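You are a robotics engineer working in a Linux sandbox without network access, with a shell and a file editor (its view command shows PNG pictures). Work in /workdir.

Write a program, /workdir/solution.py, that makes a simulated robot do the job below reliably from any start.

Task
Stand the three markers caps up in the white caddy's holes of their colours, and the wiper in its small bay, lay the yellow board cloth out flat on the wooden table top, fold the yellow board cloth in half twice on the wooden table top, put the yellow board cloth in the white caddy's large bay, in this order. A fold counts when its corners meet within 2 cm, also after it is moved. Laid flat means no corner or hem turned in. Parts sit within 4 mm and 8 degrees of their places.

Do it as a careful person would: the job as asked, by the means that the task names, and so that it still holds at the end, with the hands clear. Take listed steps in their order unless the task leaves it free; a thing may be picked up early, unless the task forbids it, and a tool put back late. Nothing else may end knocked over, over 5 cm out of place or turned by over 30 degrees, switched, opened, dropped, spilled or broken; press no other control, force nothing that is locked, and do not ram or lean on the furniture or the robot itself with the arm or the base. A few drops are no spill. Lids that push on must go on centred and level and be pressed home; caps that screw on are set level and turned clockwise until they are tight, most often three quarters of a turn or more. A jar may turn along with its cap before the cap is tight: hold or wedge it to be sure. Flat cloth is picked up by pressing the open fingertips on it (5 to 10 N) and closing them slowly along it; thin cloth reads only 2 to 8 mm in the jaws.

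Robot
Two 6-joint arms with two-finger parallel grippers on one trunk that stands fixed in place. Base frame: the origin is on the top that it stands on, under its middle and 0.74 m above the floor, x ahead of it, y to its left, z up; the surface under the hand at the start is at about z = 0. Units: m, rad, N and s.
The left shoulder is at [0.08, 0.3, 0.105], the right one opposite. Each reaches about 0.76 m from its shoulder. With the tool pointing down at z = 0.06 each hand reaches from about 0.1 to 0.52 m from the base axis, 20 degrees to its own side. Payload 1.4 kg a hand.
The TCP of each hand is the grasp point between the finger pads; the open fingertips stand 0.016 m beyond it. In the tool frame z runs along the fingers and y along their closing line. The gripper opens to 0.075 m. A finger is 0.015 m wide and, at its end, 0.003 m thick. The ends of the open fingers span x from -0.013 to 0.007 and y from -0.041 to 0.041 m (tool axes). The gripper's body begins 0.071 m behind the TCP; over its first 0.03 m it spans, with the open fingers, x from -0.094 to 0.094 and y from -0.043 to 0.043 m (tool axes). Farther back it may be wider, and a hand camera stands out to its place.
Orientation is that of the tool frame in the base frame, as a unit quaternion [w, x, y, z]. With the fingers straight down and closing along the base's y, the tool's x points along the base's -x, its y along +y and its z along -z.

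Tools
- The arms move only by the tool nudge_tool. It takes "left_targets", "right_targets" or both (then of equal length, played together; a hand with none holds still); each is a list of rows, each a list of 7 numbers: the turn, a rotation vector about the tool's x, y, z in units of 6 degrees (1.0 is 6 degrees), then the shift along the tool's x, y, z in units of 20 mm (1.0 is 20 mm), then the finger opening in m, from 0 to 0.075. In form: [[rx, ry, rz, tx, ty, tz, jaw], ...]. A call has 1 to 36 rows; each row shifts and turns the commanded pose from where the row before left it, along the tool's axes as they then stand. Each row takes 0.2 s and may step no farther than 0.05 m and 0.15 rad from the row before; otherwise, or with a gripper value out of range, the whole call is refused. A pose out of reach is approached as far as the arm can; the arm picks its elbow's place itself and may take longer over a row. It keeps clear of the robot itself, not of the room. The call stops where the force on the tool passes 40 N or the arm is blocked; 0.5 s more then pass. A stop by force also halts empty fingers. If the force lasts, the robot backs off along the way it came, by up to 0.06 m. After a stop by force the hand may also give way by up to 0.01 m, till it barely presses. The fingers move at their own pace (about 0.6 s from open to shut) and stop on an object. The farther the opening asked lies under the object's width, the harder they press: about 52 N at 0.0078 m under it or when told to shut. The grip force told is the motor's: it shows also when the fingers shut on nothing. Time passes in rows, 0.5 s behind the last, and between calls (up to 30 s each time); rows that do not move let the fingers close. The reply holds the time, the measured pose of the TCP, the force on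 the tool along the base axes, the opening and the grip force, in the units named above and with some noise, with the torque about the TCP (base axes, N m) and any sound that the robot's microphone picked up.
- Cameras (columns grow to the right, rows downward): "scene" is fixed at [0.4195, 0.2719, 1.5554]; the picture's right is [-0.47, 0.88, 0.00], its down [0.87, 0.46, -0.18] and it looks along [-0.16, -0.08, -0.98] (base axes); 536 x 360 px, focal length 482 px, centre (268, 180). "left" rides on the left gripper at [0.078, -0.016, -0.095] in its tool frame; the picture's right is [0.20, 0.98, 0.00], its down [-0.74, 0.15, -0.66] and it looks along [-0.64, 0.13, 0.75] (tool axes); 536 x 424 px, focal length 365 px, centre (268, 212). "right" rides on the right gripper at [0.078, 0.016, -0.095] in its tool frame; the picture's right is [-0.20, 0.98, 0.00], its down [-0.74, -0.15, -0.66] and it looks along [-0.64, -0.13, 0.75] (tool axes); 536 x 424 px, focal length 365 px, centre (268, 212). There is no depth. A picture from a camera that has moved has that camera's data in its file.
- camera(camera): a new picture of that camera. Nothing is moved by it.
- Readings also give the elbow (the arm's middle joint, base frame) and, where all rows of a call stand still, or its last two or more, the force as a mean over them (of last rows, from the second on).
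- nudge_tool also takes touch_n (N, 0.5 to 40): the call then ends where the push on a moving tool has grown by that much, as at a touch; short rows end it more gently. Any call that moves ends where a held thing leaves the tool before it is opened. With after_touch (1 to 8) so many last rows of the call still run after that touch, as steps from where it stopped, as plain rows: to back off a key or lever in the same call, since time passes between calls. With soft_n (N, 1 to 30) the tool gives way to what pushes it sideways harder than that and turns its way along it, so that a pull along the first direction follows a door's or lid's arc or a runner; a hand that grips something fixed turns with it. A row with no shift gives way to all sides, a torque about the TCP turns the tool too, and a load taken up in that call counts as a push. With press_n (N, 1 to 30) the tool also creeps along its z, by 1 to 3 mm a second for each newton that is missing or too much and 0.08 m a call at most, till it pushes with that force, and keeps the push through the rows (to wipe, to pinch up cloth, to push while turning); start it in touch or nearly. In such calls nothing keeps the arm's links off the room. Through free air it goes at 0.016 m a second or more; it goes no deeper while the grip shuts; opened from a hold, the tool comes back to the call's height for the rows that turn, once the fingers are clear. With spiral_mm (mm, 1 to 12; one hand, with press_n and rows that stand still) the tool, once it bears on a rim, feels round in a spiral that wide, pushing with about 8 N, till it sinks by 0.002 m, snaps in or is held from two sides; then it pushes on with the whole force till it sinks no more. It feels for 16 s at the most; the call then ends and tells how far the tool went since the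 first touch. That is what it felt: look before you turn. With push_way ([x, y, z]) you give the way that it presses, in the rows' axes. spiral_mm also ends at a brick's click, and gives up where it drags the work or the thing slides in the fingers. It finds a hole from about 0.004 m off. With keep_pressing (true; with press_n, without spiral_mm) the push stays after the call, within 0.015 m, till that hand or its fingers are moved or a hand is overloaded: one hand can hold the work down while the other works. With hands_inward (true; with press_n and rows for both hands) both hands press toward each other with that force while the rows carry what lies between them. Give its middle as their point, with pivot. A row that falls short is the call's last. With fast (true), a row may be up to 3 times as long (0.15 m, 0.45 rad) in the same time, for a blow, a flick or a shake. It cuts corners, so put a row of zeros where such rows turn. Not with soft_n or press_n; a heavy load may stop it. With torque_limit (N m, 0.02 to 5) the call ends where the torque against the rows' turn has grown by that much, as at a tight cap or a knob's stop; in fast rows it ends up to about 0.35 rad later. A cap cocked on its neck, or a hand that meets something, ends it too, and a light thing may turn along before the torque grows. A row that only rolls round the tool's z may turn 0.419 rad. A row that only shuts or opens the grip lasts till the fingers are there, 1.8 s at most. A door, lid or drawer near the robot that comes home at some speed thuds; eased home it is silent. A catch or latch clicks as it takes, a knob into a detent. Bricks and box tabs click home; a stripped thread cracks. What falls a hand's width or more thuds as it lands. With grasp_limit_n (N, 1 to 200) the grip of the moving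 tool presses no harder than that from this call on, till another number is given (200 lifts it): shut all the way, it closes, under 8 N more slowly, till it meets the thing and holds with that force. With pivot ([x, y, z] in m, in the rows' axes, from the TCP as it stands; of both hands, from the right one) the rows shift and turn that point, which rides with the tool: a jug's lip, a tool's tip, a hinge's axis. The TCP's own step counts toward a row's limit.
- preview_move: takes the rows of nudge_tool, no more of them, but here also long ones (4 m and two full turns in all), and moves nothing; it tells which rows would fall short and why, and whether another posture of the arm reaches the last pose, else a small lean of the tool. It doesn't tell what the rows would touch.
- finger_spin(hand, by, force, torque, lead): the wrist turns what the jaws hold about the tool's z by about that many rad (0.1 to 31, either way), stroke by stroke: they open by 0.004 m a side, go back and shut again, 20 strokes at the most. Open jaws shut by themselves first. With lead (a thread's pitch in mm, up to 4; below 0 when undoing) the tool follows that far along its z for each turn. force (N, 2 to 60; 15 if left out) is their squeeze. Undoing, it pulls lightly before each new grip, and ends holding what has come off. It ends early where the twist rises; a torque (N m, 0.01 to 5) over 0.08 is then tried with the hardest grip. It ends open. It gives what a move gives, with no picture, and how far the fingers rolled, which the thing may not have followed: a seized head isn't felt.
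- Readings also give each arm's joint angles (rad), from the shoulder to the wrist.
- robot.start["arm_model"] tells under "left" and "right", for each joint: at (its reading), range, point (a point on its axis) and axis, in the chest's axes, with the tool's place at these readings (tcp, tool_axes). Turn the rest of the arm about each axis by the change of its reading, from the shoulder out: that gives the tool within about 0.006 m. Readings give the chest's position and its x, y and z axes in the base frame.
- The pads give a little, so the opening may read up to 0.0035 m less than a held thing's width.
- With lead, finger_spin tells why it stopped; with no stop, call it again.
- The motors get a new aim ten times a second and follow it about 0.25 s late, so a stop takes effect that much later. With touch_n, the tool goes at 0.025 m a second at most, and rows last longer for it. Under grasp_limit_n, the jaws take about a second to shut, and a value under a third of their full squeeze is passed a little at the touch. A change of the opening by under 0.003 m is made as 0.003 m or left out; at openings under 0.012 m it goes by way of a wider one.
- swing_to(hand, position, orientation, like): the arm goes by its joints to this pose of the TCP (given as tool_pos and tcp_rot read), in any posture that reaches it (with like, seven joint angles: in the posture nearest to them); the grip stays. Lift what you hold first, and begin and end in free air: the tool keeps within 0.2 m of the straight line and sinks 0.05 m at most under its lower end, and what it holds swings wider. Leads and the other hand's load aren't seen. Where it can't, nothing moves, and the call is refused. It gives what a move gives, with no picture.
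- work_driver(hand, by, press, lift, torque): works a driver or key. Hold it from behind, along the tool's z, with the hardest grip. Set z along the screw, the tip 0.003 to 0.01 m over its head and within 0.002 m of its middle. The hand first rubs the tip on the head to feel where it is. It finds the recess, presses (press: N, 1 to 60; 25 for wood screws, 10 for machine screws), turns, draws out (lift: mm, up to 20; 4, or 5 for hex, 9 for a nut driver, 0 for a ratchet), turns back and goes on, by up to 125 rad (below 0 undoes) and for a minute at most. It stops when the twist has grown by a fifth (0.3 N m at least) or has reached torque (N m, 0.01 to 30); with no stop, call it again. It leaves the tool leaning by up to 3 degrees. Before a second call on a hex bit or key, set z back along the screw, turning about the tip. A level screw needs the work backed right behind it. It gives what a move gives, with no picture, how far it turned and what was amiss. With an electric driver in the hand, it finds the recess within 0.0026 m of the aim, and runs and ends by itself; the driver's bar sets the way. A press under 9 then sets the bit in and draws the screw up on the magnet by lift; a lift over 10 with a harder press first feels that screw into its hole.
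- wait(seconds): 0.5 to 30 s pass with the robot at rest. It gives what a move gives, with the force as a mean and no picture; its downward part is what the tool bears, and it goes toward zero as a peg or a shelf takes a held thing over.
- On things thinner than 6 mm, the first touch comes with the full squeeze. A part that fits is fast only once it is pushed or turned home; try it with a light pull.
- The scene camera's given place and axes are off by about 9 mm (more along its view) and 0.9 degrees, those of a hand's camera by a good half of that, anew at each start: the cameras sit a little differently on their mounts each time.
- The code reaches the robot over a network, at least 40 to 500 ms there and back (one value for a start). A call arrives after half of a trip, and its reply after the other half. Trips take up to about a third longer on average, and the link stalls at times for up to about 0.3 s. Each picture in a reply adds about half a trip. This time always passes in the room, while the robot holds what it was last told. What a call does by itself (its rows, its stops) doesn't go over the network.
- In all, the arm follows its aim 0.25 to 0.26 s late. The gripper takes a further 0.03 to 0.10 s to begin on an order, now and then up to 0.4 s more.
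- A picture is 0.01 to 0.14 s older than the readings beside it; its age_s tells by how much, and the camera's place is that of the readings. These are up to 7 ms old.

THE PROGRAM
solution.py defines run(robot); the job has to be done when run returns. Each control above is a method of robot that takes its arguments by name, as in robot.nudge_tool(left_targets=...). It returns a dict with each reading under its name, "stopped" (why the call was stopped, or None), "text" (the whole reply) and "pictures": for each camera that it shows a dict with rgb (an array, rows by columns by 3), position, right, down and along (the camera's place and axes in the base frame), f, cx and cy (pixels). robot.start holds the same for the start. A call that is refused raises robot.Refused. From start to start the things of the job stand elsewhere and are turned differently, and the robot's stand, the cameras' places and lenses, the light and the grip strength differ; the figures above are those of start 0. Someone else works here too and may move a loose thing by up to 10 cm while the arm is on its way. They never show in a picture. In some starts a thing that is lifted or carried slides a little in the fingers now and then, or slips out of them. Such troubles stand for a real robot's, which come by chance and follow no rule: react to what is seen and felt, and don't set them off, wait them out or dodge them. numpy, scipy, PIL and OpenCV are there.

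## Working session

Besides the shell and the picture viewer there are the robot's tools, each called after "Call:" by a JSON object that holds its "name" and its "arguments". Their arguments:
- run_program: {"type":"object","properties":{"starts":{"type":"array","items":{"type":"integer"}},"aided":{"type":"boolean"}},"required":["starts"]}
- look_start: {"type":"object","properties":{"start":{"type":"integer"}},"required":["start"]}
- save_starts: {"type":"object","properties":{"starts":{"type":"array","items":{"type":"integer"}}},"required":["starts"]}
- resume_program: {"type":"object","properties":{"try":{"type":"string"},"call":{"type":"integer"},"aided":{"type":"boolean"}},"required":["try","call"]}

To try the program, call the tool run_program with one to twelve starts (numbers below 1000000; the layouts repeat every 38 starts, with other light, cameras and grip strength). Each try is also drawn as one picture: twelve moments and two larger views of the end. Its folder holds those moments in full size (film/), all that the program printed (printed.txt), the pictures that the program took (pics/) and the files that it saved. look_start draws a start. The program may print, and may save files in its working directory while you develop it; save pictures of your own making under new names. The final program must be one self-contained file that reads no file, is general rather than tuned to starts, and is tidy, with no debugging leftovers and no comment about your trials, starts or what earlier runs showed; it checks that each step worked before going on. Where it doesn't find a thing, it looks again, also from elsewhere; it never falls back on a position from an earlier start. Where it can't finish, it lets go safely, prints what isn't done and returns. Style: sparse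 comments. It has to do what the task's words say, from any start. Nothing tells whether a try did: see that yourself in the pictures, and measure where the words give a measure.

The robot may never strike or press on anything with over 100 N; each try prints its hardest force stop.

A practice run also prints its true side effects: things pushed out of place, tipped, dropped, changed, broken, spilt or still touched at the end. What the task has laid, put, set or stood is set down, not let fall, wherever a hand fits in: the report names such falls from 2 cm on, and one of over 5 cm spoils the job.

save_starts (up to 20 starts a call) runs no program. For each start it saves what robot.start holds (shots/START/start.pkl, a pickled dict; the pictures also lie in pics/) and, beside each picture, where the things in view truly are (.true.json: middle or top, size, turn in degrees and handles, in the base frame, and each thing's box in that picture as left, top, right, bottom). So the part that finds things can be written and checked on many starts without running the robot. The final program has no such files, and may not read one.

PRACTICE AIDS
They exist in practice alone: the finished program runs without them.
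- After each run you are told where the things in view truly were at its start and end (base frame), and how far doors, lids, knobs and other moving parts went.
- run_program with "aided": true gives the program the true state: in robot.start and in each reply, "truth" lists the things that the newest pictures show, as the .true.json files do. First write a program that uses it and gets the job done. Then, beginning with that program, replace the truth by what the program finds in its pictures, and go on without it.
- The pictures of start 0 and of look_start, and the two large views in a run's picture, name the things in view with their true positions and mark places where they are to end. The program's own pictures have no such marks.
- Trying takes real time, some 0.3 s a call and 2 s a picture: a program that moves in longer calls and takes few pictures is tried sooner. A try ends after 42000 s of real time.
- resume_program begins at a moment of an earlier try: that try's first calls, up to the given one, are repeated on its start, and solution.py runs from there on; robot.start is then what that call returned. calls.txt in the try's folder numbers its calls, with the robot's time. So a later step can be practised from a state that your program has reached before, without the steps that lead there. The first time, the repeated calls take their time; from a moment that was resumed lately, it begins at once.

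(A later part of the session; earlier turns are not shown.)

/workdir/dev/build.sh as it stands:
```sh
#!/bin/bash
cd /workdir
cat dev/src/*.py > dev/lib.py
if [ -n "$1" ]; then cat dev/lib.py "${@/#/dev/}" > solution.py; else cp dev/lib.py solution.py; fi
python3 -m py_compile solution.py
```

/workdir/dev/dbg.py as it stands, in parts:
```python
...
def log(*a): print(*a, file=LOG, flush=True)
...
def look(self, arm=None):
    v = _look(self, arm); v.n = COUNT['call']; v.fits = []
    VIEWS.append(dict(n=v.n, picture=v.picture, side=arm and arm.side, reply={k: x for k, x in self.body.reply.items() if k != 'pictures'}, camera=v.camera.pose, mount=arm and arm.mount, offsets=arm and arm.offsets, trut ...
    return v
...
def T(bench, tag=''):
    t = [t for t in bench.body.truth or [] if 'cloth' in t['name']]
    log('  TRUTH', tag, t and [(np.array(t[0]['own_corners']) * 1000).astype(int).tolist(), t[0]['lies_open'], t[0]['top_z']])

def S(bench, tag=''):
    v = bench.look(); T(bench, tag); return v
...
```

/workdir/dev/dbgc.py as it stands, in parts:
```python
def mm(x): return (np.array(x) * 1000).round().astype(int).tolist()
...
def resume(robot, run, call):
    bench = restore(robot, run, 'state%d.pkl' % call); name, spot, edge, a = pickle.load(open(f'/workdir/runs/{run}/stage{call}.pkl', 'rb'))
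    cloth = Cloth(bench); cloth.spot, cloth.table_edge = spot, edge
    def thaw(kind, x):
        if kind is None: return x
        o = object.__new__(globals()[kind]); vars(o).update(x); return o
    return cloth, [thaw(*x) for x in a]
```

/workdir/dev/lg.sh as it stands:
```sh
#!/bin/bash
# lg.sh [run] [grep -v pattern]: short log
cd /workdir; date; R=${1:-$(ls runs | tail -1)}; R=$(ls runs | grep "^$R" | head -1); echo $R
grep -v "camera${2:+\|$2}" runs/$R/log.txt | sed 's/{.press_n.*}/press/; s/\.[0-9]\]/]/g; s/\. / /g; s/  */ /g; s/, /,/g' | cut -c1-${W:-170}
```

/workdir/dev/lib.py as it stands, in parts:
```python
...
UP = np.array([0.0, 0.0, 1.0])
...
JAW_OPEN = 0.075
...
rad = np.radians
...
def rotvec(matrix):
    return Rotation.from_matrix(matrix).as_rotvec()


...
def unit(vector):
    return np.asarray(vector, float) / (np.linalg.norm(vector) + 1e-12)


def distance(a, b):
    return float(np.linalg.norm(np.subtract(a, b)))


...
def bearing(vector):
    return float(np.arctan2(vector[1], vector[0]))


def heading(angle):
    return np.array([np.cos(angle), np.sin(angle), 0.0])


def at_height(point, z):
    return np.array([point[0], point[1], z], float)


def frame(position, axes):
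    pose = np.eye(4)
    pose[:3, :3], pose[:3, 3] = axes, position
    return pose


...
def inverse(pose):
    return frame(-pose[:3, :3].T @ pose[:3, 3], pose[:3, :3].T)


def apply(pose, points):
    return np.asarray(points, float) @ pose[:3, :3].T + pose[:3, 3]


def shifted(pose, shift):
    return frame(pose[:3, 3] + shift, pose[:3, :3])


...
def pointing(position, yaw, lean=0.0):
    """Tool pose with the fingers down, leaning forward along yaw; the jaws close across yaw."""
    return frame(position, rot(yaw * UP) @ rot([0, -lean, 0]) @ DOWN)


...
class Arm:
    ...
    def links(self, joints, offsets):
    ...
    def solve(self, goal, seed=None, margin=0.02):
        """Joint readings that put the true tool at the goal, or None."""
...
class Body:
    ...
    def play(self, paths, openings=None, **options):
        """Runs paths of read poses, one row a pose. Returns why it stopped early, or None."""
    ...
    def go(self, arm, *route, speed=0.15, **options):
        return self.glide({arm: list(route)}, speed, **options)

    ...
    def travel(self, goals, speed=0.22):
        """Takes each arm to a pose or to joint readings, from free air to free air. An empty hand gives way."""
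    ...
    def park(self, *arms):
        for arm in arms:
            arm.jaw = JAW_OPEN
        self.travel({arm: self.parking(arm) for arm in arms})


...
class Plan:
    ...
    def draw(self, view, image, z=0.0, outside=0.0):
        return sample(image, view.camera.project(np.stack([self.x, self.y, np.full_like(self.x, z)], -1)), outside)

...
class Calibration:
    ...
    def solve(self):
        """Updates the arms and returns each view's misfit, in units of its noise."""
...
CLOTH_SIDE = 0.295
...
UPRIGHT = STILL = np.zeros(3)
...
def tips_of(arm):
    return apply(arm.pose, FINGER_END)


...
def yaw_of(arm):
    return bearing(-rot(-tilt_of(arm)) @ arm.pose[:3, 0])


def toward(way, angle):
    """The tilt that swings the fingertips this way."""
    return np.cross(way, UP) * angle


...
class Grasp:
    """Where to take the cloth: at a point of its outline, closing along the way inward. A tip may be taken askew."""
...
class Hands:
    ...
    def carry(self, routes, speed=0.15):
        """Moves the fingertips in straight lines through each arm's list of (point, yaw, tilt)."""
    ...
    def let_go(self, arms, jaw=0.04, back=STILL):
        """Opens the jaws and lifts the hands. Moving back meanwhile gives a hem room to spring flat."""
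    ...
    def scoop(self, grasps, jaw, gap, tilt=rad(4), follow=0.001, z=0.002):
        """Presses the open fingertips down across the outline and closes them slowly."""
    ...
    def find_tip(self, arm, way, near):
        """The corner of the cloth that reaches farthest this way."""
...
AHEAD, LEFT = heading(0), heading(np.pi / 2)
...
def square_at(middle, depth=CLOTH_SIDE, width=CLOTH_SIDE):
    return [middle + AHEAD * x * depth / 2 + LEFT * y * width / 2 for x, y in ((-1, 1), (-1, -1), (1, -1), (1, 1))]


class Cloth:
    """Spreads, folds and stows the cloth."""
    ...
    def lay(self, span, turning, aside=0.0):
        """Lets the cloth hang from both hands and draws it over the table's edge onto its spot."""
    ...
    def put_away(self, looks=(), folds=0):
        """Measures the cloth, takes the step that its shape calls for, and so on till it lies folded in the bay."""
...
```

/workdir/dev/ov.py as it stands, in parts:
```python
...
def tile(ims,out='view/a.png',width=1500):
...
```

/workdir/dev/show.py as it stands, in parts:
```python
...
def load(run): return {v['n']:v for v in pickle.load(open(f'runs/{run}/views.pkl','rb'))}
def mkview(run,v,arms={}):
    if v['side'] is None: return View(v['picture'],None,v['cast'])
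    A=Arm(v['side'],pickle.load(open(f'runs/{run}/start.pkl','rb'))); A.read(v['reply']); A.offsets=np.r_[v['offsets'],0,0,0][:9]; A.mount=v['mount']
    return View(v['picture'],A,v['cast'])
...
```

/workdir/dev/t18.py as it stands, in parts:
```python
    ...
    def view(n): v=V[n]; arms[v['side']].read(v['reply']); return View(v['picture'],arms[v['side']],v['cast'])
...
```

```bash
cd /workdir; grep -c "robot's body" runs/0[345]*/log.txt | grep -v ":0"; grep -h "other arm\|take that pose" runs/050*/log.txt runs/049*/log.txt | sed 's/  */ /g; s/hand out of reach, approached as far as the arm can//g' | cut -c1-260 | head -8; ls runs/050_start9; sed -n 33p runs/050_start9/calls.txt | cut -c1-300; python3 - <<'EOF'
import sys; sys.path.insert(0,'dev'); from show import *
np.set_printoptions(linewidth=220, suppress=True, precision=3)
for run,n in (('050_start9',34),('050_start14',53),('050_start9',44)):
    V=load(run); v=V[n]; w=mkview(run,v); A=w.arm
    pose,pts,ax=A.links(A.joints,np.zeros(9))
    print(run,np.degrees(A.joints).round(1),'tcp',pose[:3,3],'cam',apply(pose,[0.078,-0.016,-0.095]),'z',pose[:3,2],'x',pose[:3,0]); print(pts)
EOF
```

```text
runs/043_start3/log.txt:1
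runs/050_start14/log.txt:28
runs/050_start9/log.txt:20
416 t677.4 r3 [352.1 183.1 19.7] w1.3 g51 f0 roll4.7 right : row 3 (row 3: the arm can't take that pose from this posture; short by 0.008 m and 0.0 rad)
420 t815.0 l1 [297.2 418.7 43.7] w40.2 g0 f-0 roll-1.5 r1 [224.3 210.6 23.9] w40.2 g0 f0 roll-7.1 right : row 1 (row 1: the arm can't take that pose from this posture; short by 0.0 m and 0.052 rad)
176 t343.2 l12 [468.1 184.4 58.3] w74.9 g0 f-0 roll-3.9 r12 [200.3 66.1 84.7] w74.9 g0 f-3 roll-3.3 right : row 1 (row 1: the arm would meet the other arm; short by 0.005 m and 0.0 rad)
227 t441.8 l15 [387.7 145.8 137.1] w74.6 g0 f1 roll4.0 left : row 4 (row 4: the arm would meet the other arm; short by 0.003 m and 0.017 rad)
323 t656.8 l15 [347.5 132.7 139.8] w74.9 g0 f-1 roll1.4 left : row 11 (row 11: the arm would meet the other arm; short by 0.012 m and 0.087 rad)
325 t659.8 l10 [339.3 137.3 142.4] w27.8 g0 f-0 roll1.0 r10 [381.1 -44. 126.3] w28.1 g0 f0 roll-0.2 right : row 1 (row 1: the arm would meet the other arm; short by 0.011 m and 0.052 rad)
358 t715.1 l15 [327.2 141.5 144.3] w74.4 g0 f1 roll3.2 left : row 8 (row 8: the arm would meet the other arm; short by 0.013 m and 0.105 rad)
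559 t1123.8 l16 [350.9 131.6 139.6] w74.9 g0 f-1 roll1.2 left : row 12 (row 12: the arm would meet the other arm; short by 0.009 m and 0.07 rad)
calls.txt
film
film.png
log.txt
pics
printed.txt
solution.py
stage27.pkl
stage38.pkl
stage40.pkl
stage45.pkl
stage47.pkl
stage58.pkl
stage60.pkl
stage65.pkl
stage67.pkl
stage78.pkl
stage80.pkl
stage91.pkl
stage93.pkl
stage94.pkl
start.pkl
state27.pkl
state38.pkl
state40.pkl
state45.pkl
state47.pkl
state58.pkl
state60.pkl
state65.pkl
state67.pkl
state78.pkl
state80.pkl
state91.pkl
state93.pkl
state94.pkl
views.pkl
33 71.8 s nudge_tool
050_start9 [ -7.2 -29.3 135.6  54.2  88.7  -4.8] tcp [0.24  0.323 0.083] cam [0.136 0.302 0.146] z [ 0.333  0.019 -0.943] x [-0.942 -0.035 -0.334]
[[ 0.06   0.3    0.064]
 [ 0.08   0.302  0.105]
 [-0.048  0.286  0.335]
 [ 0.202  0.318  0.324]
 [ 0.263  0.326  0.267]
 [ 0.238  0.322  0.221]]
050_start14 [ -2.6 -23.8 140.7  42.3  90.3  -5.3] tcp [0.263 0.314 0.049] cam [0.156 0.3   0.11 ] z [ 0.354  0.021 -0.935] x [-0.934  0.051 -0.353]
[[ 0.06   0.3    0.064]
 [ 0.08   0.301  0.105]
 [-0.026  0.296  0.347]
 [ 0.219  0.307  0.289]
 [ 0.282  0.31   0.234]
 [ 0.258  0.309  0.187]]Traceback (most recent call last):
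  File "<stdin>", line 4, in <module>
KeyError: 44
```

View /workdir/runs/050_start9/film.png

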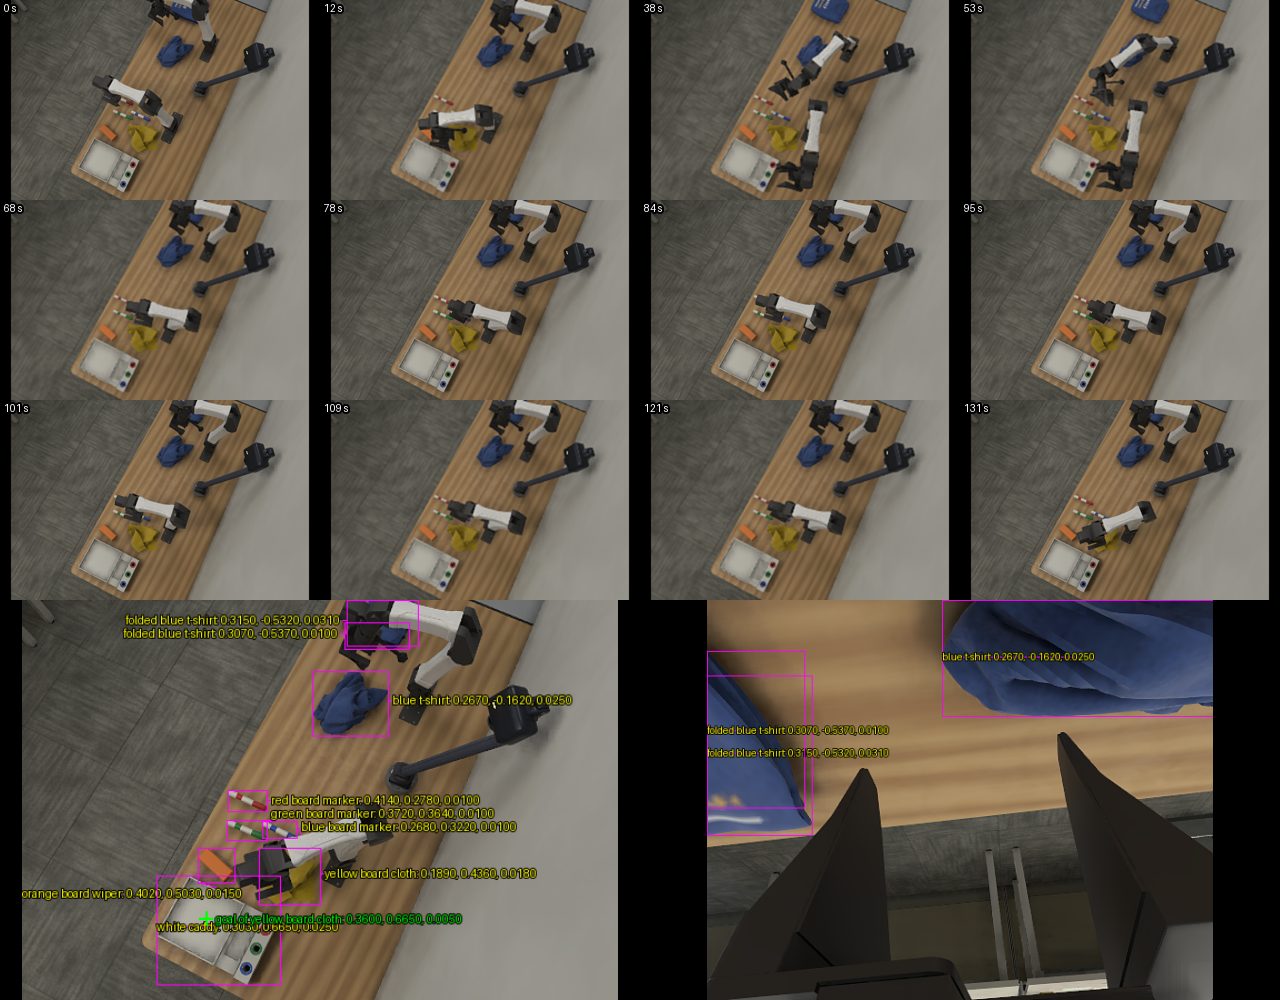

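```bash
cd /workdir; W=110 dev/lg.sh 050_start10 'cal ' | sed -n '/== pick_wiper call 99/,/pick_wiper call 143/p' | cut -c1-110; W=110 dev/lg.sh 050_start20 'cal ' | sed -n '/== pick_wiper call 99/,/pick_wiper call 112/p'
```

```text
== pick_wiper call 99 19:48:02
100 t178.8 l29 [294.4 529 127] w75.0 g0 f-0 roll0.6 
 fit 101 wiper_edges 0.99 105 [337.2 525.1 -2] [ 0 0 -2]
102 t180.4 l4 [327.6 526 59] w57.0 g0 f1 roll0.3 
 fit 103 wiper_edges 0.98 85 [338.4 525.7 -2] [ 0 0 -2]
104 t182.2 l5 [328.6 527.3 52] w57.0 g0 f0 roll0.0 
 miss 1.2 dz 2.3
105 t183.7 l4 [328.5 525.7 30] w57.0 g0 f-1 roll-0.1 {'touch_n': 6} 
106 t185.2 l1 [328.5 525.6 30] w41.1 g58 f2 roll0.0 
== seat_wiper call 106 19:48:26
107 t189.7 l19 [278.2 657.7 80 ] w41.1 g58 f0 roll0.8 
108 t191.1 l4 [233 657.5 73 ] w41.1 g58 f-1 roll0.5 
 fit 109 wiper_edges 0.94 64 [-2.5 0.5 32] [ 1 -165.9 -0]
 fit 109 caddy_edges 0.57 51 [301.3 671.3 1] [ 1.3 0.3 -0]
 miss 5.3 dz 17.7
110 t192.4 l3 [232.9 658.9 67] w41.1 g58 f0 roll0.4 
111 t194.0 l5 [229.3 660.1 59] w41.1 g58 f1 roll0.5 
 miss 1.2 dz 3.9
112 t195.6 l5 [228.6 660 55] w41.1 g58 f-0 roll0.2 
 miss 0.4 dz 0.5
 fit 113 wiper_edges 0.99 66 [-2.1 0.2 32] [ 0.9 -165.5 -0]
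 fit 113 caddy_edges 0.50 39 [300.1 672.9 0] [1.1 0.3 0]
 !! seat_wiper the wiper did not go in
== put_back call 113 19:48:53
114 t200.0 l18 [328.2 526.4 82] w41.1 g58 f0 roll0.2 
115 t202.8 l8 [326.7 525.6 30] w41.1 g57 f2 roll0.2 {'touch_n': 6} 
116 t203.7 l1 [327.1 525 28] w59.2 g0 f0 roll-0.3 
== pick_wiper call 117 19:49:18
118 t206.3 l9 [357.5 486.5 124 ] w75.0 g0 f-2 roll-0.3 
121 t208.4 l6 [296.8 527.3 123] w75.0 g0 f-2 roll-0.1 
 fit 122 wiper_edges 0.99 105 [334.3 527.5 -2] [ 0 0 -2]
123 t209.9 l4 [324.8 527.4 62] w57.0 g0 f0 roll0.2 
 fit 124 wiper_edges 0.97 84 [336.5 527 -1] [-0 0 -2]
125 t211.6 l5 [326.7 528.7 52] w57.0 g0 f2 roll0.2 
 miss 1.2 dz 2.5
126 t213.2 l4 [326.2 527.5 30] w57.0 g0 f1 roll-0.0 {'touch_n': 6} 
127 t214.9 l1 [325.8 527.6 28] w41.1 g58 f1 roll0.0 
== seat_wiper call 127 19:49:44
128 t219.3 l19 [277.5 656 78] w41.1 g58 f1 roll0.7 
129 t220.7 l4 [233.7 657.6 71] w41.1 g57 f0 roll0.2 
 fit 130 wiper_edges 0.97 64 [-4 0.6 31] [ 0.7 -166.1 -0]
 fit 130 caddy_edges 0.52 45 [301.7 671 2] [ 1.2 0.3 -0 ]
 miss 5.4 dz 16.7
131 t222.1 l3 [232.7 658.5 66] w41.1 g58 f0 roll0.2 
132 t223.6 l5 [229.7 658.1 58] w41.1 g58 f0 roll0.3 
 miss 0.9 dz 4.4
133 t225.2 l5 [229.9 658.6 54] w41.1 g58 f0 roll0.3 
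 miss 1.2 dz -0.4
 fit 134 wiper_edges 0.97 63 [-3.6 0.4 31] [ 0.9 -165.6 -0]
 fit 134 caddy_edges 0.62 46 [300.1 672.7 1] [1 0.3 0]
 miss 3.9 dz 1.3
135 t227.0 l5 [226.6 660.4 53] w41.1 g57 f0 roll0.0 
 miss 0.7 dz 0.9
 fit 136 wiper_edges 1.00 66 [-3.3 0.2 30] [ 0.7 -165.3 -0]
 fit 136 caddy_edges 0.47 40 [301.7 671.8 0] [1.3 0.4 0]
 fit 136 caddy_edges 0.62 51 [297.3 673.1 -7] [0.7 3 0]
 miss 2.2 dz 6.2
137 t229.0 l5 [227.3 660 46] w41.1 g58 f-2 roll3.3 
 miss 1.5 dz -1.2
138 t230.5 l5 [226.1 662.7 49 ] w41.1 g58 f-0 roll3.3 
 miss 1.8 dz 1.6
 fit 139 wiper_edges 0.98 65 [-3.3 0.2 30] [ 0.7 -165.3 -0]
 fit 139 caddy_edges 0.52 39 [297.7 673.5 -1] [ 3.4 1.1 -1]
 !! seat_wiper the wiper did not go in
== put_back call 139 19:50:28
140 t235.1 l19 [324.1 529.4 80] w41.1 g58 f1 roll-0.3 
141 t237.9 l8 [327.6 528.6 28] w41.1 g59 f1 roll-0.3 {'touch_n': 6} 
142 t239.1 l1 [327.7 528.4 28] w59.2 g0 f1 roll-0.2 
== pick_wiper call 143 19:50:45
== pick_wiper call 99 19:48:10
100 t183.0 l29 [300.4 527.1 121 ] w75.0 g0 f-3 roll-0.1 
 fit 101 wiper_edges 0.93 99 [349.3 521.8 -0] [0 0 0]
102 t184.5 l4 [339 524.8 61] w57.0 g0 f2 roll0.4 
 fit 103 wiper_edges 0.93 97 [351.4 521.2 0] [ 0 -0 0]
104 t186.3 l5 [342.4 520.1 50] w57.0 g0 f-0 roll-0.1 
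 miss 1.4 dz 0.7
105 t187.8 l4 [341.5 522 30] w57.0 g0 f0 roll0.2 {'touch_n': 6} 
106 t189.3 l1 [341.7 521.6 29] w41.3 g51 f0 roll0.3 
== seat_wiper call 106 19:48:33
107 t193.4 l18 [276 659.1 172] w0.0 g40 f0 roll0.1 stopped in row 15 (left hand): the held thing left the tool
108 t194.9 l4 [269.3 666.8 80] w0.0 g39 f2 roll0.1 
109 t196.3 l4 [222.2 666 72] w0.0 g40 f1 roll0.4 
 fit 110 wiper_edges 0.00 0 [-2.4 -0 30] [ -0 -166 -0.]
 fit 110 caddy_edges 0.83 165 [290 679.3 5] [1 0 0]
 !! seat_wiper the wiper did not go in
== put_back call 110 19:48:50
111 t197.4 l1 [222.1 666.2 71] w36.0 g0 f1 roll0.5 
== pick_wiper call 112 19:48:56
```

```bash
cd /workdir; python3 dev/show.py 050_start10 0.75 109 111 130 132 134 156; cp view/a.png view/b.png;  python3 dev/show.py 050_start12 0.75 3 4 6 7 9 10 12 13; ls view
```

```text
a.png
b.png
m0.png
m12.png
m24.png
m36.pngTraceback (most recent call last):
  File "/workdir/dev/show.py", line 17, in <module>
    V=load(sys.argv[1]); tile([draw(V[int(n)],float(sys.argv[2])) for n in sys.argv[3:]],width=1620)
                                    ~^^^^^^^^
KeyError: 111
```

```bash
cd /workdir; python3 - <<'EOF'
import sys; sys.path.insert(0,'dev'); from show import *
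ims=[]
for run,ns in (('050_start10',(109,113,136)),('050_start20',(110,None,None)),('050_start12',(None,)*6)):
    V=load(run); keys=sorted(V); print(run,keys[:12] if run.endswith('12') else [k for k in keys if 105<k<140])
    if run.endswith('20'): ns=[110]+[k for k in keys if k>110 and V[k]['side']][:2]
    if run.endswith('12'): ns=keys[:6]
    ims+=[draw(V[n],1) for n in ns]
tile(ims,width=1620)
EOF
grep -h "sound\|thud" runs/050_start*/log.txt | head -5
```

```text
050_start10 [109, 113, 117, 119, 120, 122, 124, 130, 134, 136, 139]
050_start20 [110, 112, 114, 116, 123, 125, 127, 129, 136]
050_start12 [3, 4, 6, 7, 9, 10, 12, 13, 15, 16, 18, 19]
```

View /workdir/view/a.png

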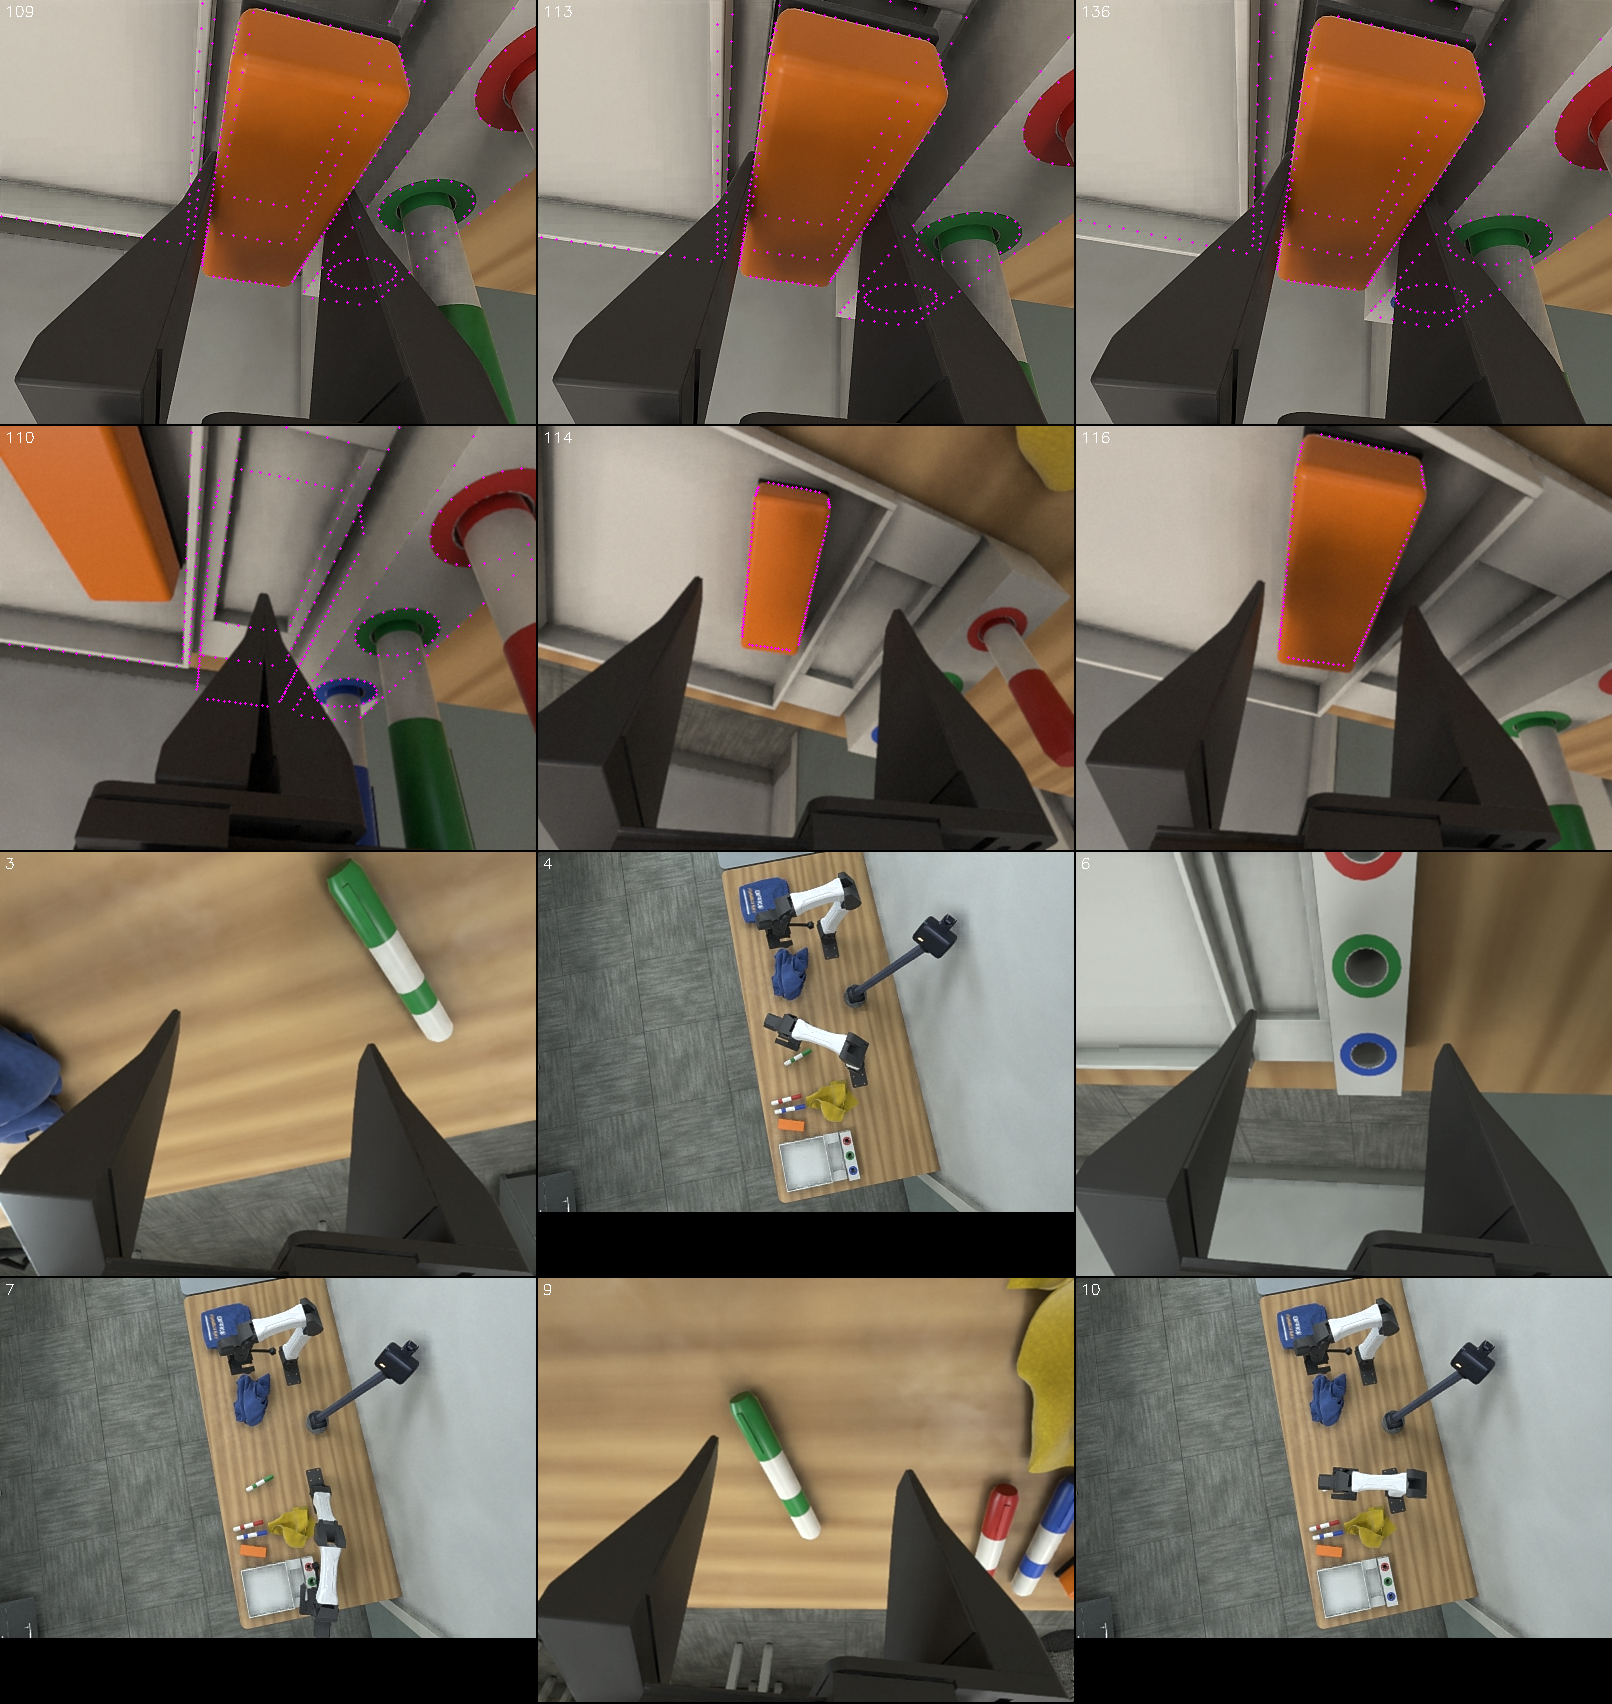

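```bash
cd /workdir; for s in 11 13 16 17 19; do echo "--- $s"; grep "tip\|sight\|!!\|== trail\|TRUTH closed" runs/050_start$s/log.txt | grep -v "TRUTH tip\|TRUTH closed" | sed 's/array(//; s/  */ /g; s/, /,/g; s/ call \([0-9]*\).*/@\1/' | cut -c1-60 | tr '\n' ';' | cut -c1-1100; echo; done; python3 dev/tops.py 1.15 050_start11:0-999:t 050_start13:0-999:t 050_start15:0-999:t 050_start16:0-999:t 050_start18:0-999:t
```

```text
--- 11
 sight [316,434,0] [-9,2,0];== trail@126; tip ([194,132]),'in',60,'angle',98); sight [195,132,0] False; !! scoop the cloth has moved; sight [241,139,0] [0,1,0];== trail@157; tip ([257,180]),'in',77,'angle',96); sight [258,180,0] [18,-14,0]; tip ([443,182]),'in',167,'angle',144); sight [428,157,0] [-2,1,0]; self.lay(min(distance(tips_of(left),tips_of(right)) + 0.01,;

--- 13
 sight [314,438,0] [-5,-2,0];== trail@150; tip ([274,138]),'in',102,'angle',95); sight [275,138,0] [4,-1,0]; tip ([389,126]),'in',161,'angle',143); sight [372,102,0] [-5,3,0]; !! scoop the fingers closed on nothing; sight [309,79,0] [0,1,0];== trail@200; tip ([271,144]),'in',88,'angle',106); tip ([226,138]),'in',58,'angle',74); sight [226,138,0] False; !! scoop the cloth has moved; sight [334,428,0] [-6,-2,0];== trail@239; tip ([348,128]),'in',123,'angle',89); sight [349,128,0] [10,1,0]; tip ([433,135]),'in',154,'angle',89); sight [406,126,0] [1,-3,0]; self.lay(min(distance(tips_of(left),tips_of(right)) + 0.01,;

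--- 16
 sight [316,440,0] [-4,-1,0];== trail@152; tip ([304,104]),'in',78,'angle',52); sight [304,105,0] False; !! scoop the cloth has moved; sight [309,104,0] [0,-2,0];== trail@181; tip ([270,92]),'in',78,'angle',80); sight [270,92,0] [-2,0,0]; !! find_tip no corner was found; sight [376,160,0] [-2,1,0];== trail@220; tip ([351,96]),'in',84,'angle',85); sight [352,96,0] [-2,2,0]; !! scoop the fingers closed on nothing; sight [406,138,0] [-5,11,0];== trail@255; tip ([413,128]),'in',102,'angle',80); sight [414,128,0] [2,4,0]; tip ([429,202]),'in',171,'angle',90); sight [405,185,0] [1,-1,0]; self.lay(min(distance(tips_of(left),tips_of(right)) + 0.01,;

--- 17
 !! seat_wiper the wiper did not go in; sight [312,402,0] [-5,1,0];== trail@188; tip ([362,144]),'in',109,'angle',115); tip ([265,76]),'in',82,'angle',86); sight [265,77,0] [-1,0,0]; !! find_tip no corner was found; sight [300,104,0] False; !! scoop the cloth has moved; sight [280,367,0] [-7,6,0];== trail@250; tip ([298,116]),'in',89,'angle',143); tip ([353,102]),'in',123,'angle',87); sight [354,102,0] [6,3,0]; tip ([423,157]),'in',163,'angle',89); sight [397,143,0] [0,0,0]; !! scoop the fingers closed on nothing; sight [356,114,0] [-2,3,0];== trail@305; tip ([293,164]),'in',100,'angle',138); tip ([309,166]),'in',95,'angle',168); tip ([258,126]),'in',55,'angle',92); sight [258,126,0] False; !! scoop the cloth has moved; sight [329,142,0] False; !! scoop the cloth has moved; sight [373,442,0] [0,-2,0];== trail@359; tip ([255,42]),'in',109,'angle',71); sight [256,43,0] [0,0,0]; !! find_tip no corner was found; sight [343,116,0] [-2,2,0];== trail@401; tip ([347,168]),'in',119,'angle',87); sight [347,168,0] [8,0,0]; tip ([437,160]),'in',175,'angle',132); sight [423,134,0] [-3,2,0]; self.

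--- 19
 !! insert_marker the marker did not go in; sight [320,435,0] [-11,1,0];== trail@196; tip ([249,138]),'in',76,'angle',92); sight [250,138,0] [-4,1,0]; !! find_tip no corner was found; sight [339,80,0] False; !! scoop the cloth has moved; sight [320,340,0] [-3,2,0];== trail@252; tip ([257,110]),'in',81,'angle',95); sight [257,110,0] [1,-1,0]; !! find_tip no corner was found; sight [336,173,0] False; !! scoop the cloth has moved; sight [329,99,0] [2,6,0];== trail@308; tip ([368,164]),'in',98,'angle',145); tip ([335,158]),'in',92,'angle',156); tip ([312,172]),'in',65,'angle',125); sight [312,172,0] False; !! scoop the cloth has moved; sight [311,454,0] [3,-6,0];== trail@356; tip ([265,152]),'in',53,'angle',86); sight [265,152,0] [-1,3,0]; !! scoop the fingers closed on nothing; sight [386,299,0] [0,-2,0];== trail@388; tip ([249,166]),'in',86,'angle',129); tip ([305,198]),'in',83,'angle',143); tip ([220,188]),'in',81,'angle',128); sight [220,188,0] [2,4,0]; !! scoop the fingers closed on nothing; sight [354,203,0] [-13,7,0];== trail@440; tip ([258,158]),'in',96,'angle',149); tip ([300,16
```

View /workdir/view/a.png

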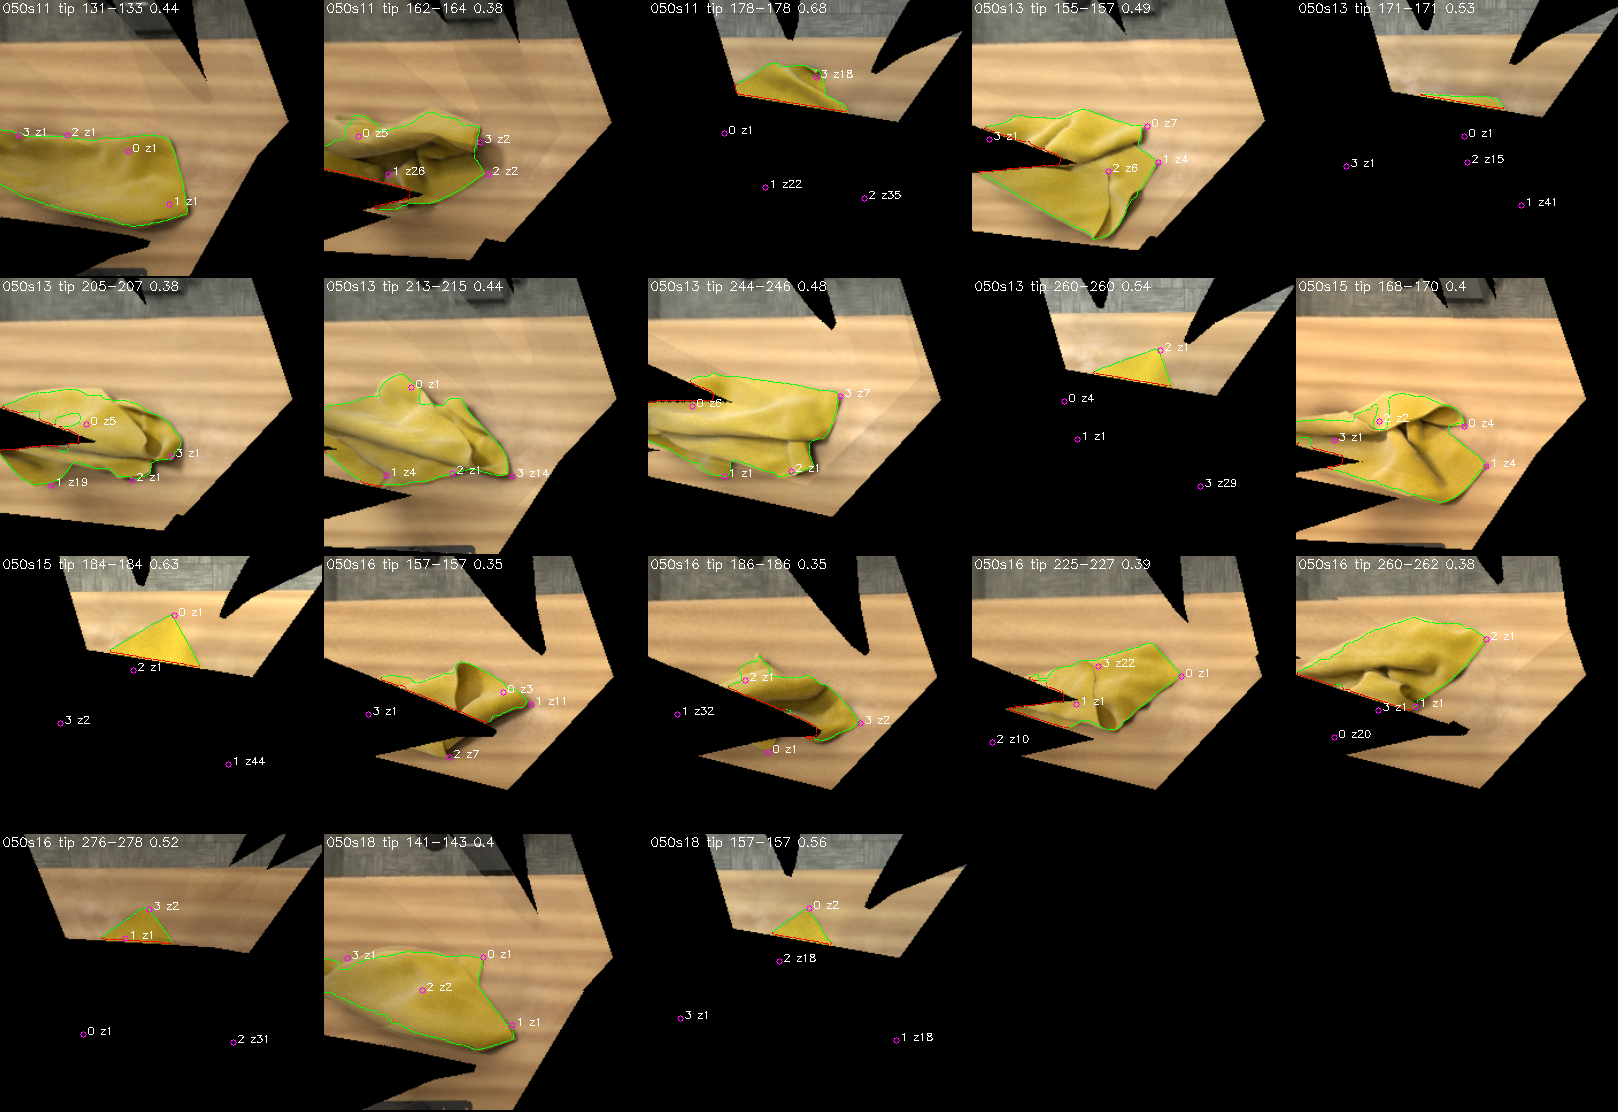

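```bash
cd /workdir; for s in 11 13 15 16 18; do echo "--- $s"; grep -A7 "== trail" runs/050_start$s/log.txt | grep -v camera | grep "TRUTH high\| l[0-9]" | sed 's/  */ /g; s/, /,/g; s/ g[0-9]* f.*//; s/\.[0-9]* / /g' | head -9| tr '\n' ';' | cut -c1-800; echo; done; grep -A9 "== unfurl" runs/050_start11/log.txt | head -24 | cut -c1-150
```

```text
--- 11
127 t218 l20 [277 -13 486.7] w1.8; TRUTH high [[[284,19,205],[225,-41,118],[346,34,288],[294,1,493]],0.17,0.495];129 t222 l16 [289 417 42.2] w1.8;158 t270 l15 [282 -13 484.1] w2.1; TRUTH high [[[352,53,436],[236,-52,376],[265,7,171],[325,-9,195]],0.12,0.504];160 t274 l16 [298 419 47.3] w2.4;

--- 13
151 t269 l20 [284 -14 490.1] w1.9; TRUTH high [[[240,-45,220],[301,-9,123],[296,-55,280],[311,-48,487]],0.13,0.505];153 t274 l16 [291 419 42.7] w1.9;201 t365 l16 [281 -16 486.3] w1.9; TRUTH high [[[207,2,389],[250,-5,367],[222,-52,191],[371,-40,175]],0.13,0.496];203 t369 l16 [298 422 47 ] w1.9;240 t436 l19 [281 -15 488.1] w1.6; TRUTH high [[[279,-13,415],[294,-26,341],[296,53,179],[370,-32,206]],0.14,0.508];242 t440 l16 [294 417 43.3] w1.6;

--- 15
164 t267 l20 [283 -12 487.1] w1.5; TRUTH high [[[267,-69,188],[261,-81,131],[300,54,295],[309,-24,442]],0.14,0.485];166 t271 l16 [291 423 45.3] w1.5;

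--- 16
153 t277 l20 [282 -15 487 ] w1.8; TRUTH high [[[245,-71,189],[274,-48,116],[254,57,284],[309,-36,442]],0.14,0.483];155 t281 l16 [296 418 43.4] w1.8;182 t330 l15 [281 -12 489.4] w1.8; TRUTH high [[[242,-55,204],[267,-32,470],[234,17,259],[317,-98,108]],0.13,0.488];184 t335 l16 [301 421 45.4] w1.8;221 t402 l22 [283 -14 488.2] w2.4; TRUTH high [[[308,-60,158],[324,21,248],[276,-3,419],[341,-62,321]],0.1,0.503];223 t406 l16 [293 419 43 ] w2.1;

--- 18
137 t292 l20 [278 -13 489 ] w2.1; TRUTH high [[[327,-80,210],[260,-19,129],[304,-9,301],[315,-17,474]],0.12,0.499];139 t297 l16 [296 424 45.4] w2.1;

== unfurl call 118 19:49:13
119 t204.0 r7 [ 259.8 -282.7  139.5] w75.0 g0 f2 roll-0.7   
120 t206.8 l11 [308.6 425.2  48.1] w42.0 g0 f2 roll-3.2   
121 camera left
  sight [316, 434, 0] [-9, 2, 0]
122 t208.4 l4 [299.4 428.1  17.3] w42.0 g0 f8 roll-4.1   
123 t209.4 l2 [299.5 427.9  17.3] w42.0 g0 f7 roll-4.0 {'press_n': 7, 'push_way': [1.0064814406726018e-17, 0.06975647374399964, 0.9975640502588305]}  
124 t212.1 l6 [295.8 426.9  17.7] w1.8 g52 f7 roll-4.6 {'press_n': 7, 'push_way': [1.0064814406726018e-17, 0.06975647374399964, 0.9975640502588305]}  
125 t213.2 l3 [286.5 422.3  37.5] w1.8 g53 f-0 roll-5.1   
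126 camera left
--
== unfurl call 149 19:52:53
150 t255.1 r8 [ 260.6 -283.8  138.5] w75.0 g0 f2 roll-0.5   
151 t259.6 l19 [242.9 150.   47.4] w41.7 g0 f2 roll3.8   
152 camera left
  sight [241, 139, 0] [0, 1, 0]
153 t261.2 l4 [244.4 151.7  19.1] w41.7 g0 f5 roll3.6   
154 t262.2 l2 [244.3 151.5  19. ] w41.7 g0 f8 roll3.6 {'press_n': 7, 'push_way': [-1.161349327098015e-18, -0.06975647374356667, 0.997564050258861]}  
155 t265.2 l6 [245.9 152.5  18.3] w2.4 g52 f8 roll4.0 {'press_n': 7, 'push_way': [-1.161349327098015e-18, -0.06975647374356667, 0.997564050258861]}  
156 t266.4 l3 [243.1 162.8  39.4] w2.4 g52 f-1 roll4.4   
157 camera left
```

```bash
cd /workdir
cat > dev/exp_air.py <<'EOF'
def lowest(view, line):
    """The ray to the lowest point of the cloth that hangs about this upright line."""
    blobs = sorted(view.blobs("yellow", 0.0, -1, np.inf), key=lambda blob: cv2.contourArea(blob.pixels))
    camera = view.camera
    rays = np.c_[(blobs[-1].pixels - camera.centre) / camera.f, np.ones(len(blobs[-1].pixels))] @ camera.pose[:3, :3].T
    level = unit(at_height(line - camera.position, 0))
    k = np.argmin(rays[:, 2] / (rays @ level))
    log('   lowest px', blobs[-1].pixels[k])
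    return camera.position, unit(rays[k])
def crossing(rays):
    planes = [np.eye(3) - np.outer(way, way) for _, way in rays]
    point = np.linalg.solve(sum(planes), sum(p @ eye for p, (eye, _) in zip(planes, rays)))
    return point, max(np.linalg.norm(p @ (point - eye)) for p, (eye, _) in zip(planes, rays))
def selfmap(bench):
    arm, body = bench.left, bench.body
    def row(a, b):
        s = inverse(a) @ b; return [*map(float, rotvec(s[:3, :3]) / rad(6)), *map(float, s[:3, 3] / 0.02), 0.04]
    import re; out = []
    for b, yaw, lean, z in list(product([0], [0, 35, -35, 70, -70, 100, -100], [-20, 0, 20], [0.02, 0.07, 0.12])) + list(product([-70, 60], [0, 70, -70], [0, 20], [0.02, 0.1])):
        P = lambda r, z: pointing(arm.base + r * heading(rad(b)) + z * UP, rad(b + yaw), rad(lean))
        way = [arm.read_pose, P(0.3, 0.1), P(0.3, z)] + [P(r, z) for r in np.arange(0.26, 0.07, -0.02)]
        try: t = body.robot.preview_move(left_targets=[row(p, q) for p, q in zip(way, way[1:])])['text']
        except Exception as e: t = 'EXC ' + str(e)
        out.append((b, yaw, lean, z, t))
    pickle.dump(out, open('selfmap.pkl', 'wb'))
@guarded
def run(robot):
    cloth, _ = resume(robot, '050_start15', 163); bench, H, body, L, R = cloth.bench, cloth.hands, cloth.body, cloth.left, cloth.right
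    hang = cloth.spot + [0.01, 0, 0.58]
    H.carry({L: [(at_height(tips_of(L), 0.25), yaw_of(L), UPRIGHT), (hang, bearing(hang - L.base), UPRIGHT)]}, 0.22)
    out, rays = bearing(hang - R.base), []
    for side in (-0.3, 0.3):
        body.travel({R: pointing(at_height(hang, 0.2) - 0.12 * heading(out + 2 * side), out + side, rad(60))})
        v = bench.look(R); T(bench); rays.append(lowest(v, hang))
    tip, miss = crossing(rays); log('  tip', mm(tip), miss)
    axes = pointing(UP, bearing(tip - R.base), rad(80))[:3, :3]
    grasp = frame(tip - axes @ [0.008, 0, 0.002], axes)
    body.travel({R: shifted(grasp, -0.07 * axes[:, 2])}); v = bench.look(R); T(bench); rays.append(lowest(v, tip)); log('  tip', crossing(rays))
    body.go(R, grasp, speed=0.08); bench.look(R); T(bench)
    R.jaw = JAW_OPEN; body.play({R: [R.read_pose] * 6}, 1 - np.arange(1, 7) / 6); bench.look(R); T(bench)
    x, y, _ = cloth.spot; reach = heading(rad(80)) * (distance(tips_of(L), tips_of(R)) - 0.0) / 2
    def pair(middles): H.carry({L: [(m + reach, 0.0, UPRIGHT) for m in middles], R: [(m - reach, rad(80), toward(heading(1.2), rad(25))) for m in middles]}, 0.2)
    pair([(x + 0.1, y + 0.07, 0.34), (cloth.table_edge + 0.07, y + 0.06, 0.32)])
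    pair([(cloth.table_edge + 0.07, y + 0.06, 0.16), (x - 0.11, y + 0.08, 0.03)])
    H.let_go([L]); S(bench)
    third = H.find_tip(L, np.cross(unit(reach), UP), np.array([x + 0.08, y + 0.04, 0]))
    hem = max(third.edges, key=lambda edge: edge @ (tips_of(R) - third.tip))
    H.scoop({L: Grasp(third.tip + 0.03 * hem, unit(third.inward - hem * (third.inward @ hem)))}, 0.028, 0.005)
    cloth.lay(min(distance(tips_of(L), tips_of(R)) + 0.01, CLOTH_SIDE - 0.04), [L], 0.01)
    globals()['PASSES'] = 5
    try: cloth.put_away(square_at(cloth.spot - 0.03 * AHEAD, 0.23, 0.26))
    except Failed as e: log(e)
    body.park(L, R); S(bench)
    selfmap(bench)
EOF
dev/build.sh dbg.py dbgc.py exp_air.py
cat > /tmp/d.py <<'EOF'
import sys; sys.path.insert(0,'dev'); from dry2 import *
c=Cloth(b); c.spot=P(.33,.115,0); c.table_edge=.5; H=c.hands
body.park(L,R); body.travel({L:pointing(P(.3,.43,.04),0.5)})
hang = c.spot + [0.01, 0, 0.58]
H.carry({L: [(at_height(tips_of(L), 0.25), yaw_of(L), UPRIGHT), (hang, bearing(hang - L.base), UPRIGHT)]}, 0.22)
out=bearing(hang-R.base)
for side in (-0.3, 0.3): body.travel({R: pointing(at_height(hang, 0.2) - 0.12 * heading(out + 2 * side), out + side, rad(60))})
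for z in (.16,.3,.2):
    tip=at_height(hang,z); axes = pointing(UP, bearing(tip - R.base), rad(80))[:3, :3]; grasp = frame(tip - axes @ [0.008, 0, 0.002], axes)
    body.travel({R: shifted(grasp, -0.07 * axes[:, 2])}); body.go(R,grasp)
x, y, _ = c.spot; reach = heading(rad(80)) * .19
def pair(middles): H.carry({L: [(m + reach, 0.0, UPRIGHT) for m in middles], R: [(m - reach, rad(80), toward(heading(1.2), rad(25))) for m in middles]}, 0.2)
pair([(x + 0.1, y + 0.07, 0.34), (c.table_edge + 0.07, y + 0.06, 0.32)])
pair([(c.table_edge + 0.07, y + 0.06, 0.16), (x - 0.11, y + 0.08, 0.03)])
print(np.degrees(R.limits).astype(int).tolist())
EOF
python3 /tmp/d.py | sed 's/, /,/g'
```

```text
  rows 8 gap 0.562 self 0.093 ('l',[201,441,123],[-44,-16,114,70,89,0],11) ('r',[259,-282,123],[4,-16,114,70,89,0],11)
  rows 6 gap 0.576 self 0.101 ('l',[297,428,23],[-28,12,109,57,89,0],0)Traceback (most recent call last):
  File "/tmp/d.py", line 5, in <module>
    H.carry({L: [(at_height(tips_of(L), 0.25), yaw_of(L), UPRIGHT), (hang, bearing(hang - L.base), UPRIGHT)]}, 0.22)
    ~~~~~~~^^^^^^^^^^^^^^^^^^^^^^^^^^^^^^^^^^^^^^^^^^^^^^^^^^^^^^^^^^^^^^^^^^^^^^^^^^^^^^^^^^^^^^^^^^^^^^^^^^^^^^^^^
  File "/workdir/dev/lib.py", line 1396, in carry
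    joints[arm] = self.postures(arm, np.concatenate([np.linspace(a, b, int(count) + 1)[1:]
                  ~~~~~~~~~~~~~^^^^^^^^^^^^^^^^^^^^^^^^^^^^^^^^^^^^^^^^^^^^^^^^^^^^^^^^^^^
                                                     for a, b, count in zip(rows, rows[1:], counts)]))
                                                     ^^^^^^^^^^^^^^^^^^^^^^^^^^^^^^^^^^^^^^^^^^^^^^^^^
  File "/workdir/dev/lib.py", line 1382, in postures
    raise Setback(f"the {arm.side} hand cannot reach {np.round(row[:3], 2)}")
lib.Setback: the left hand cannot reach [0.34 0.12 0.58]
```

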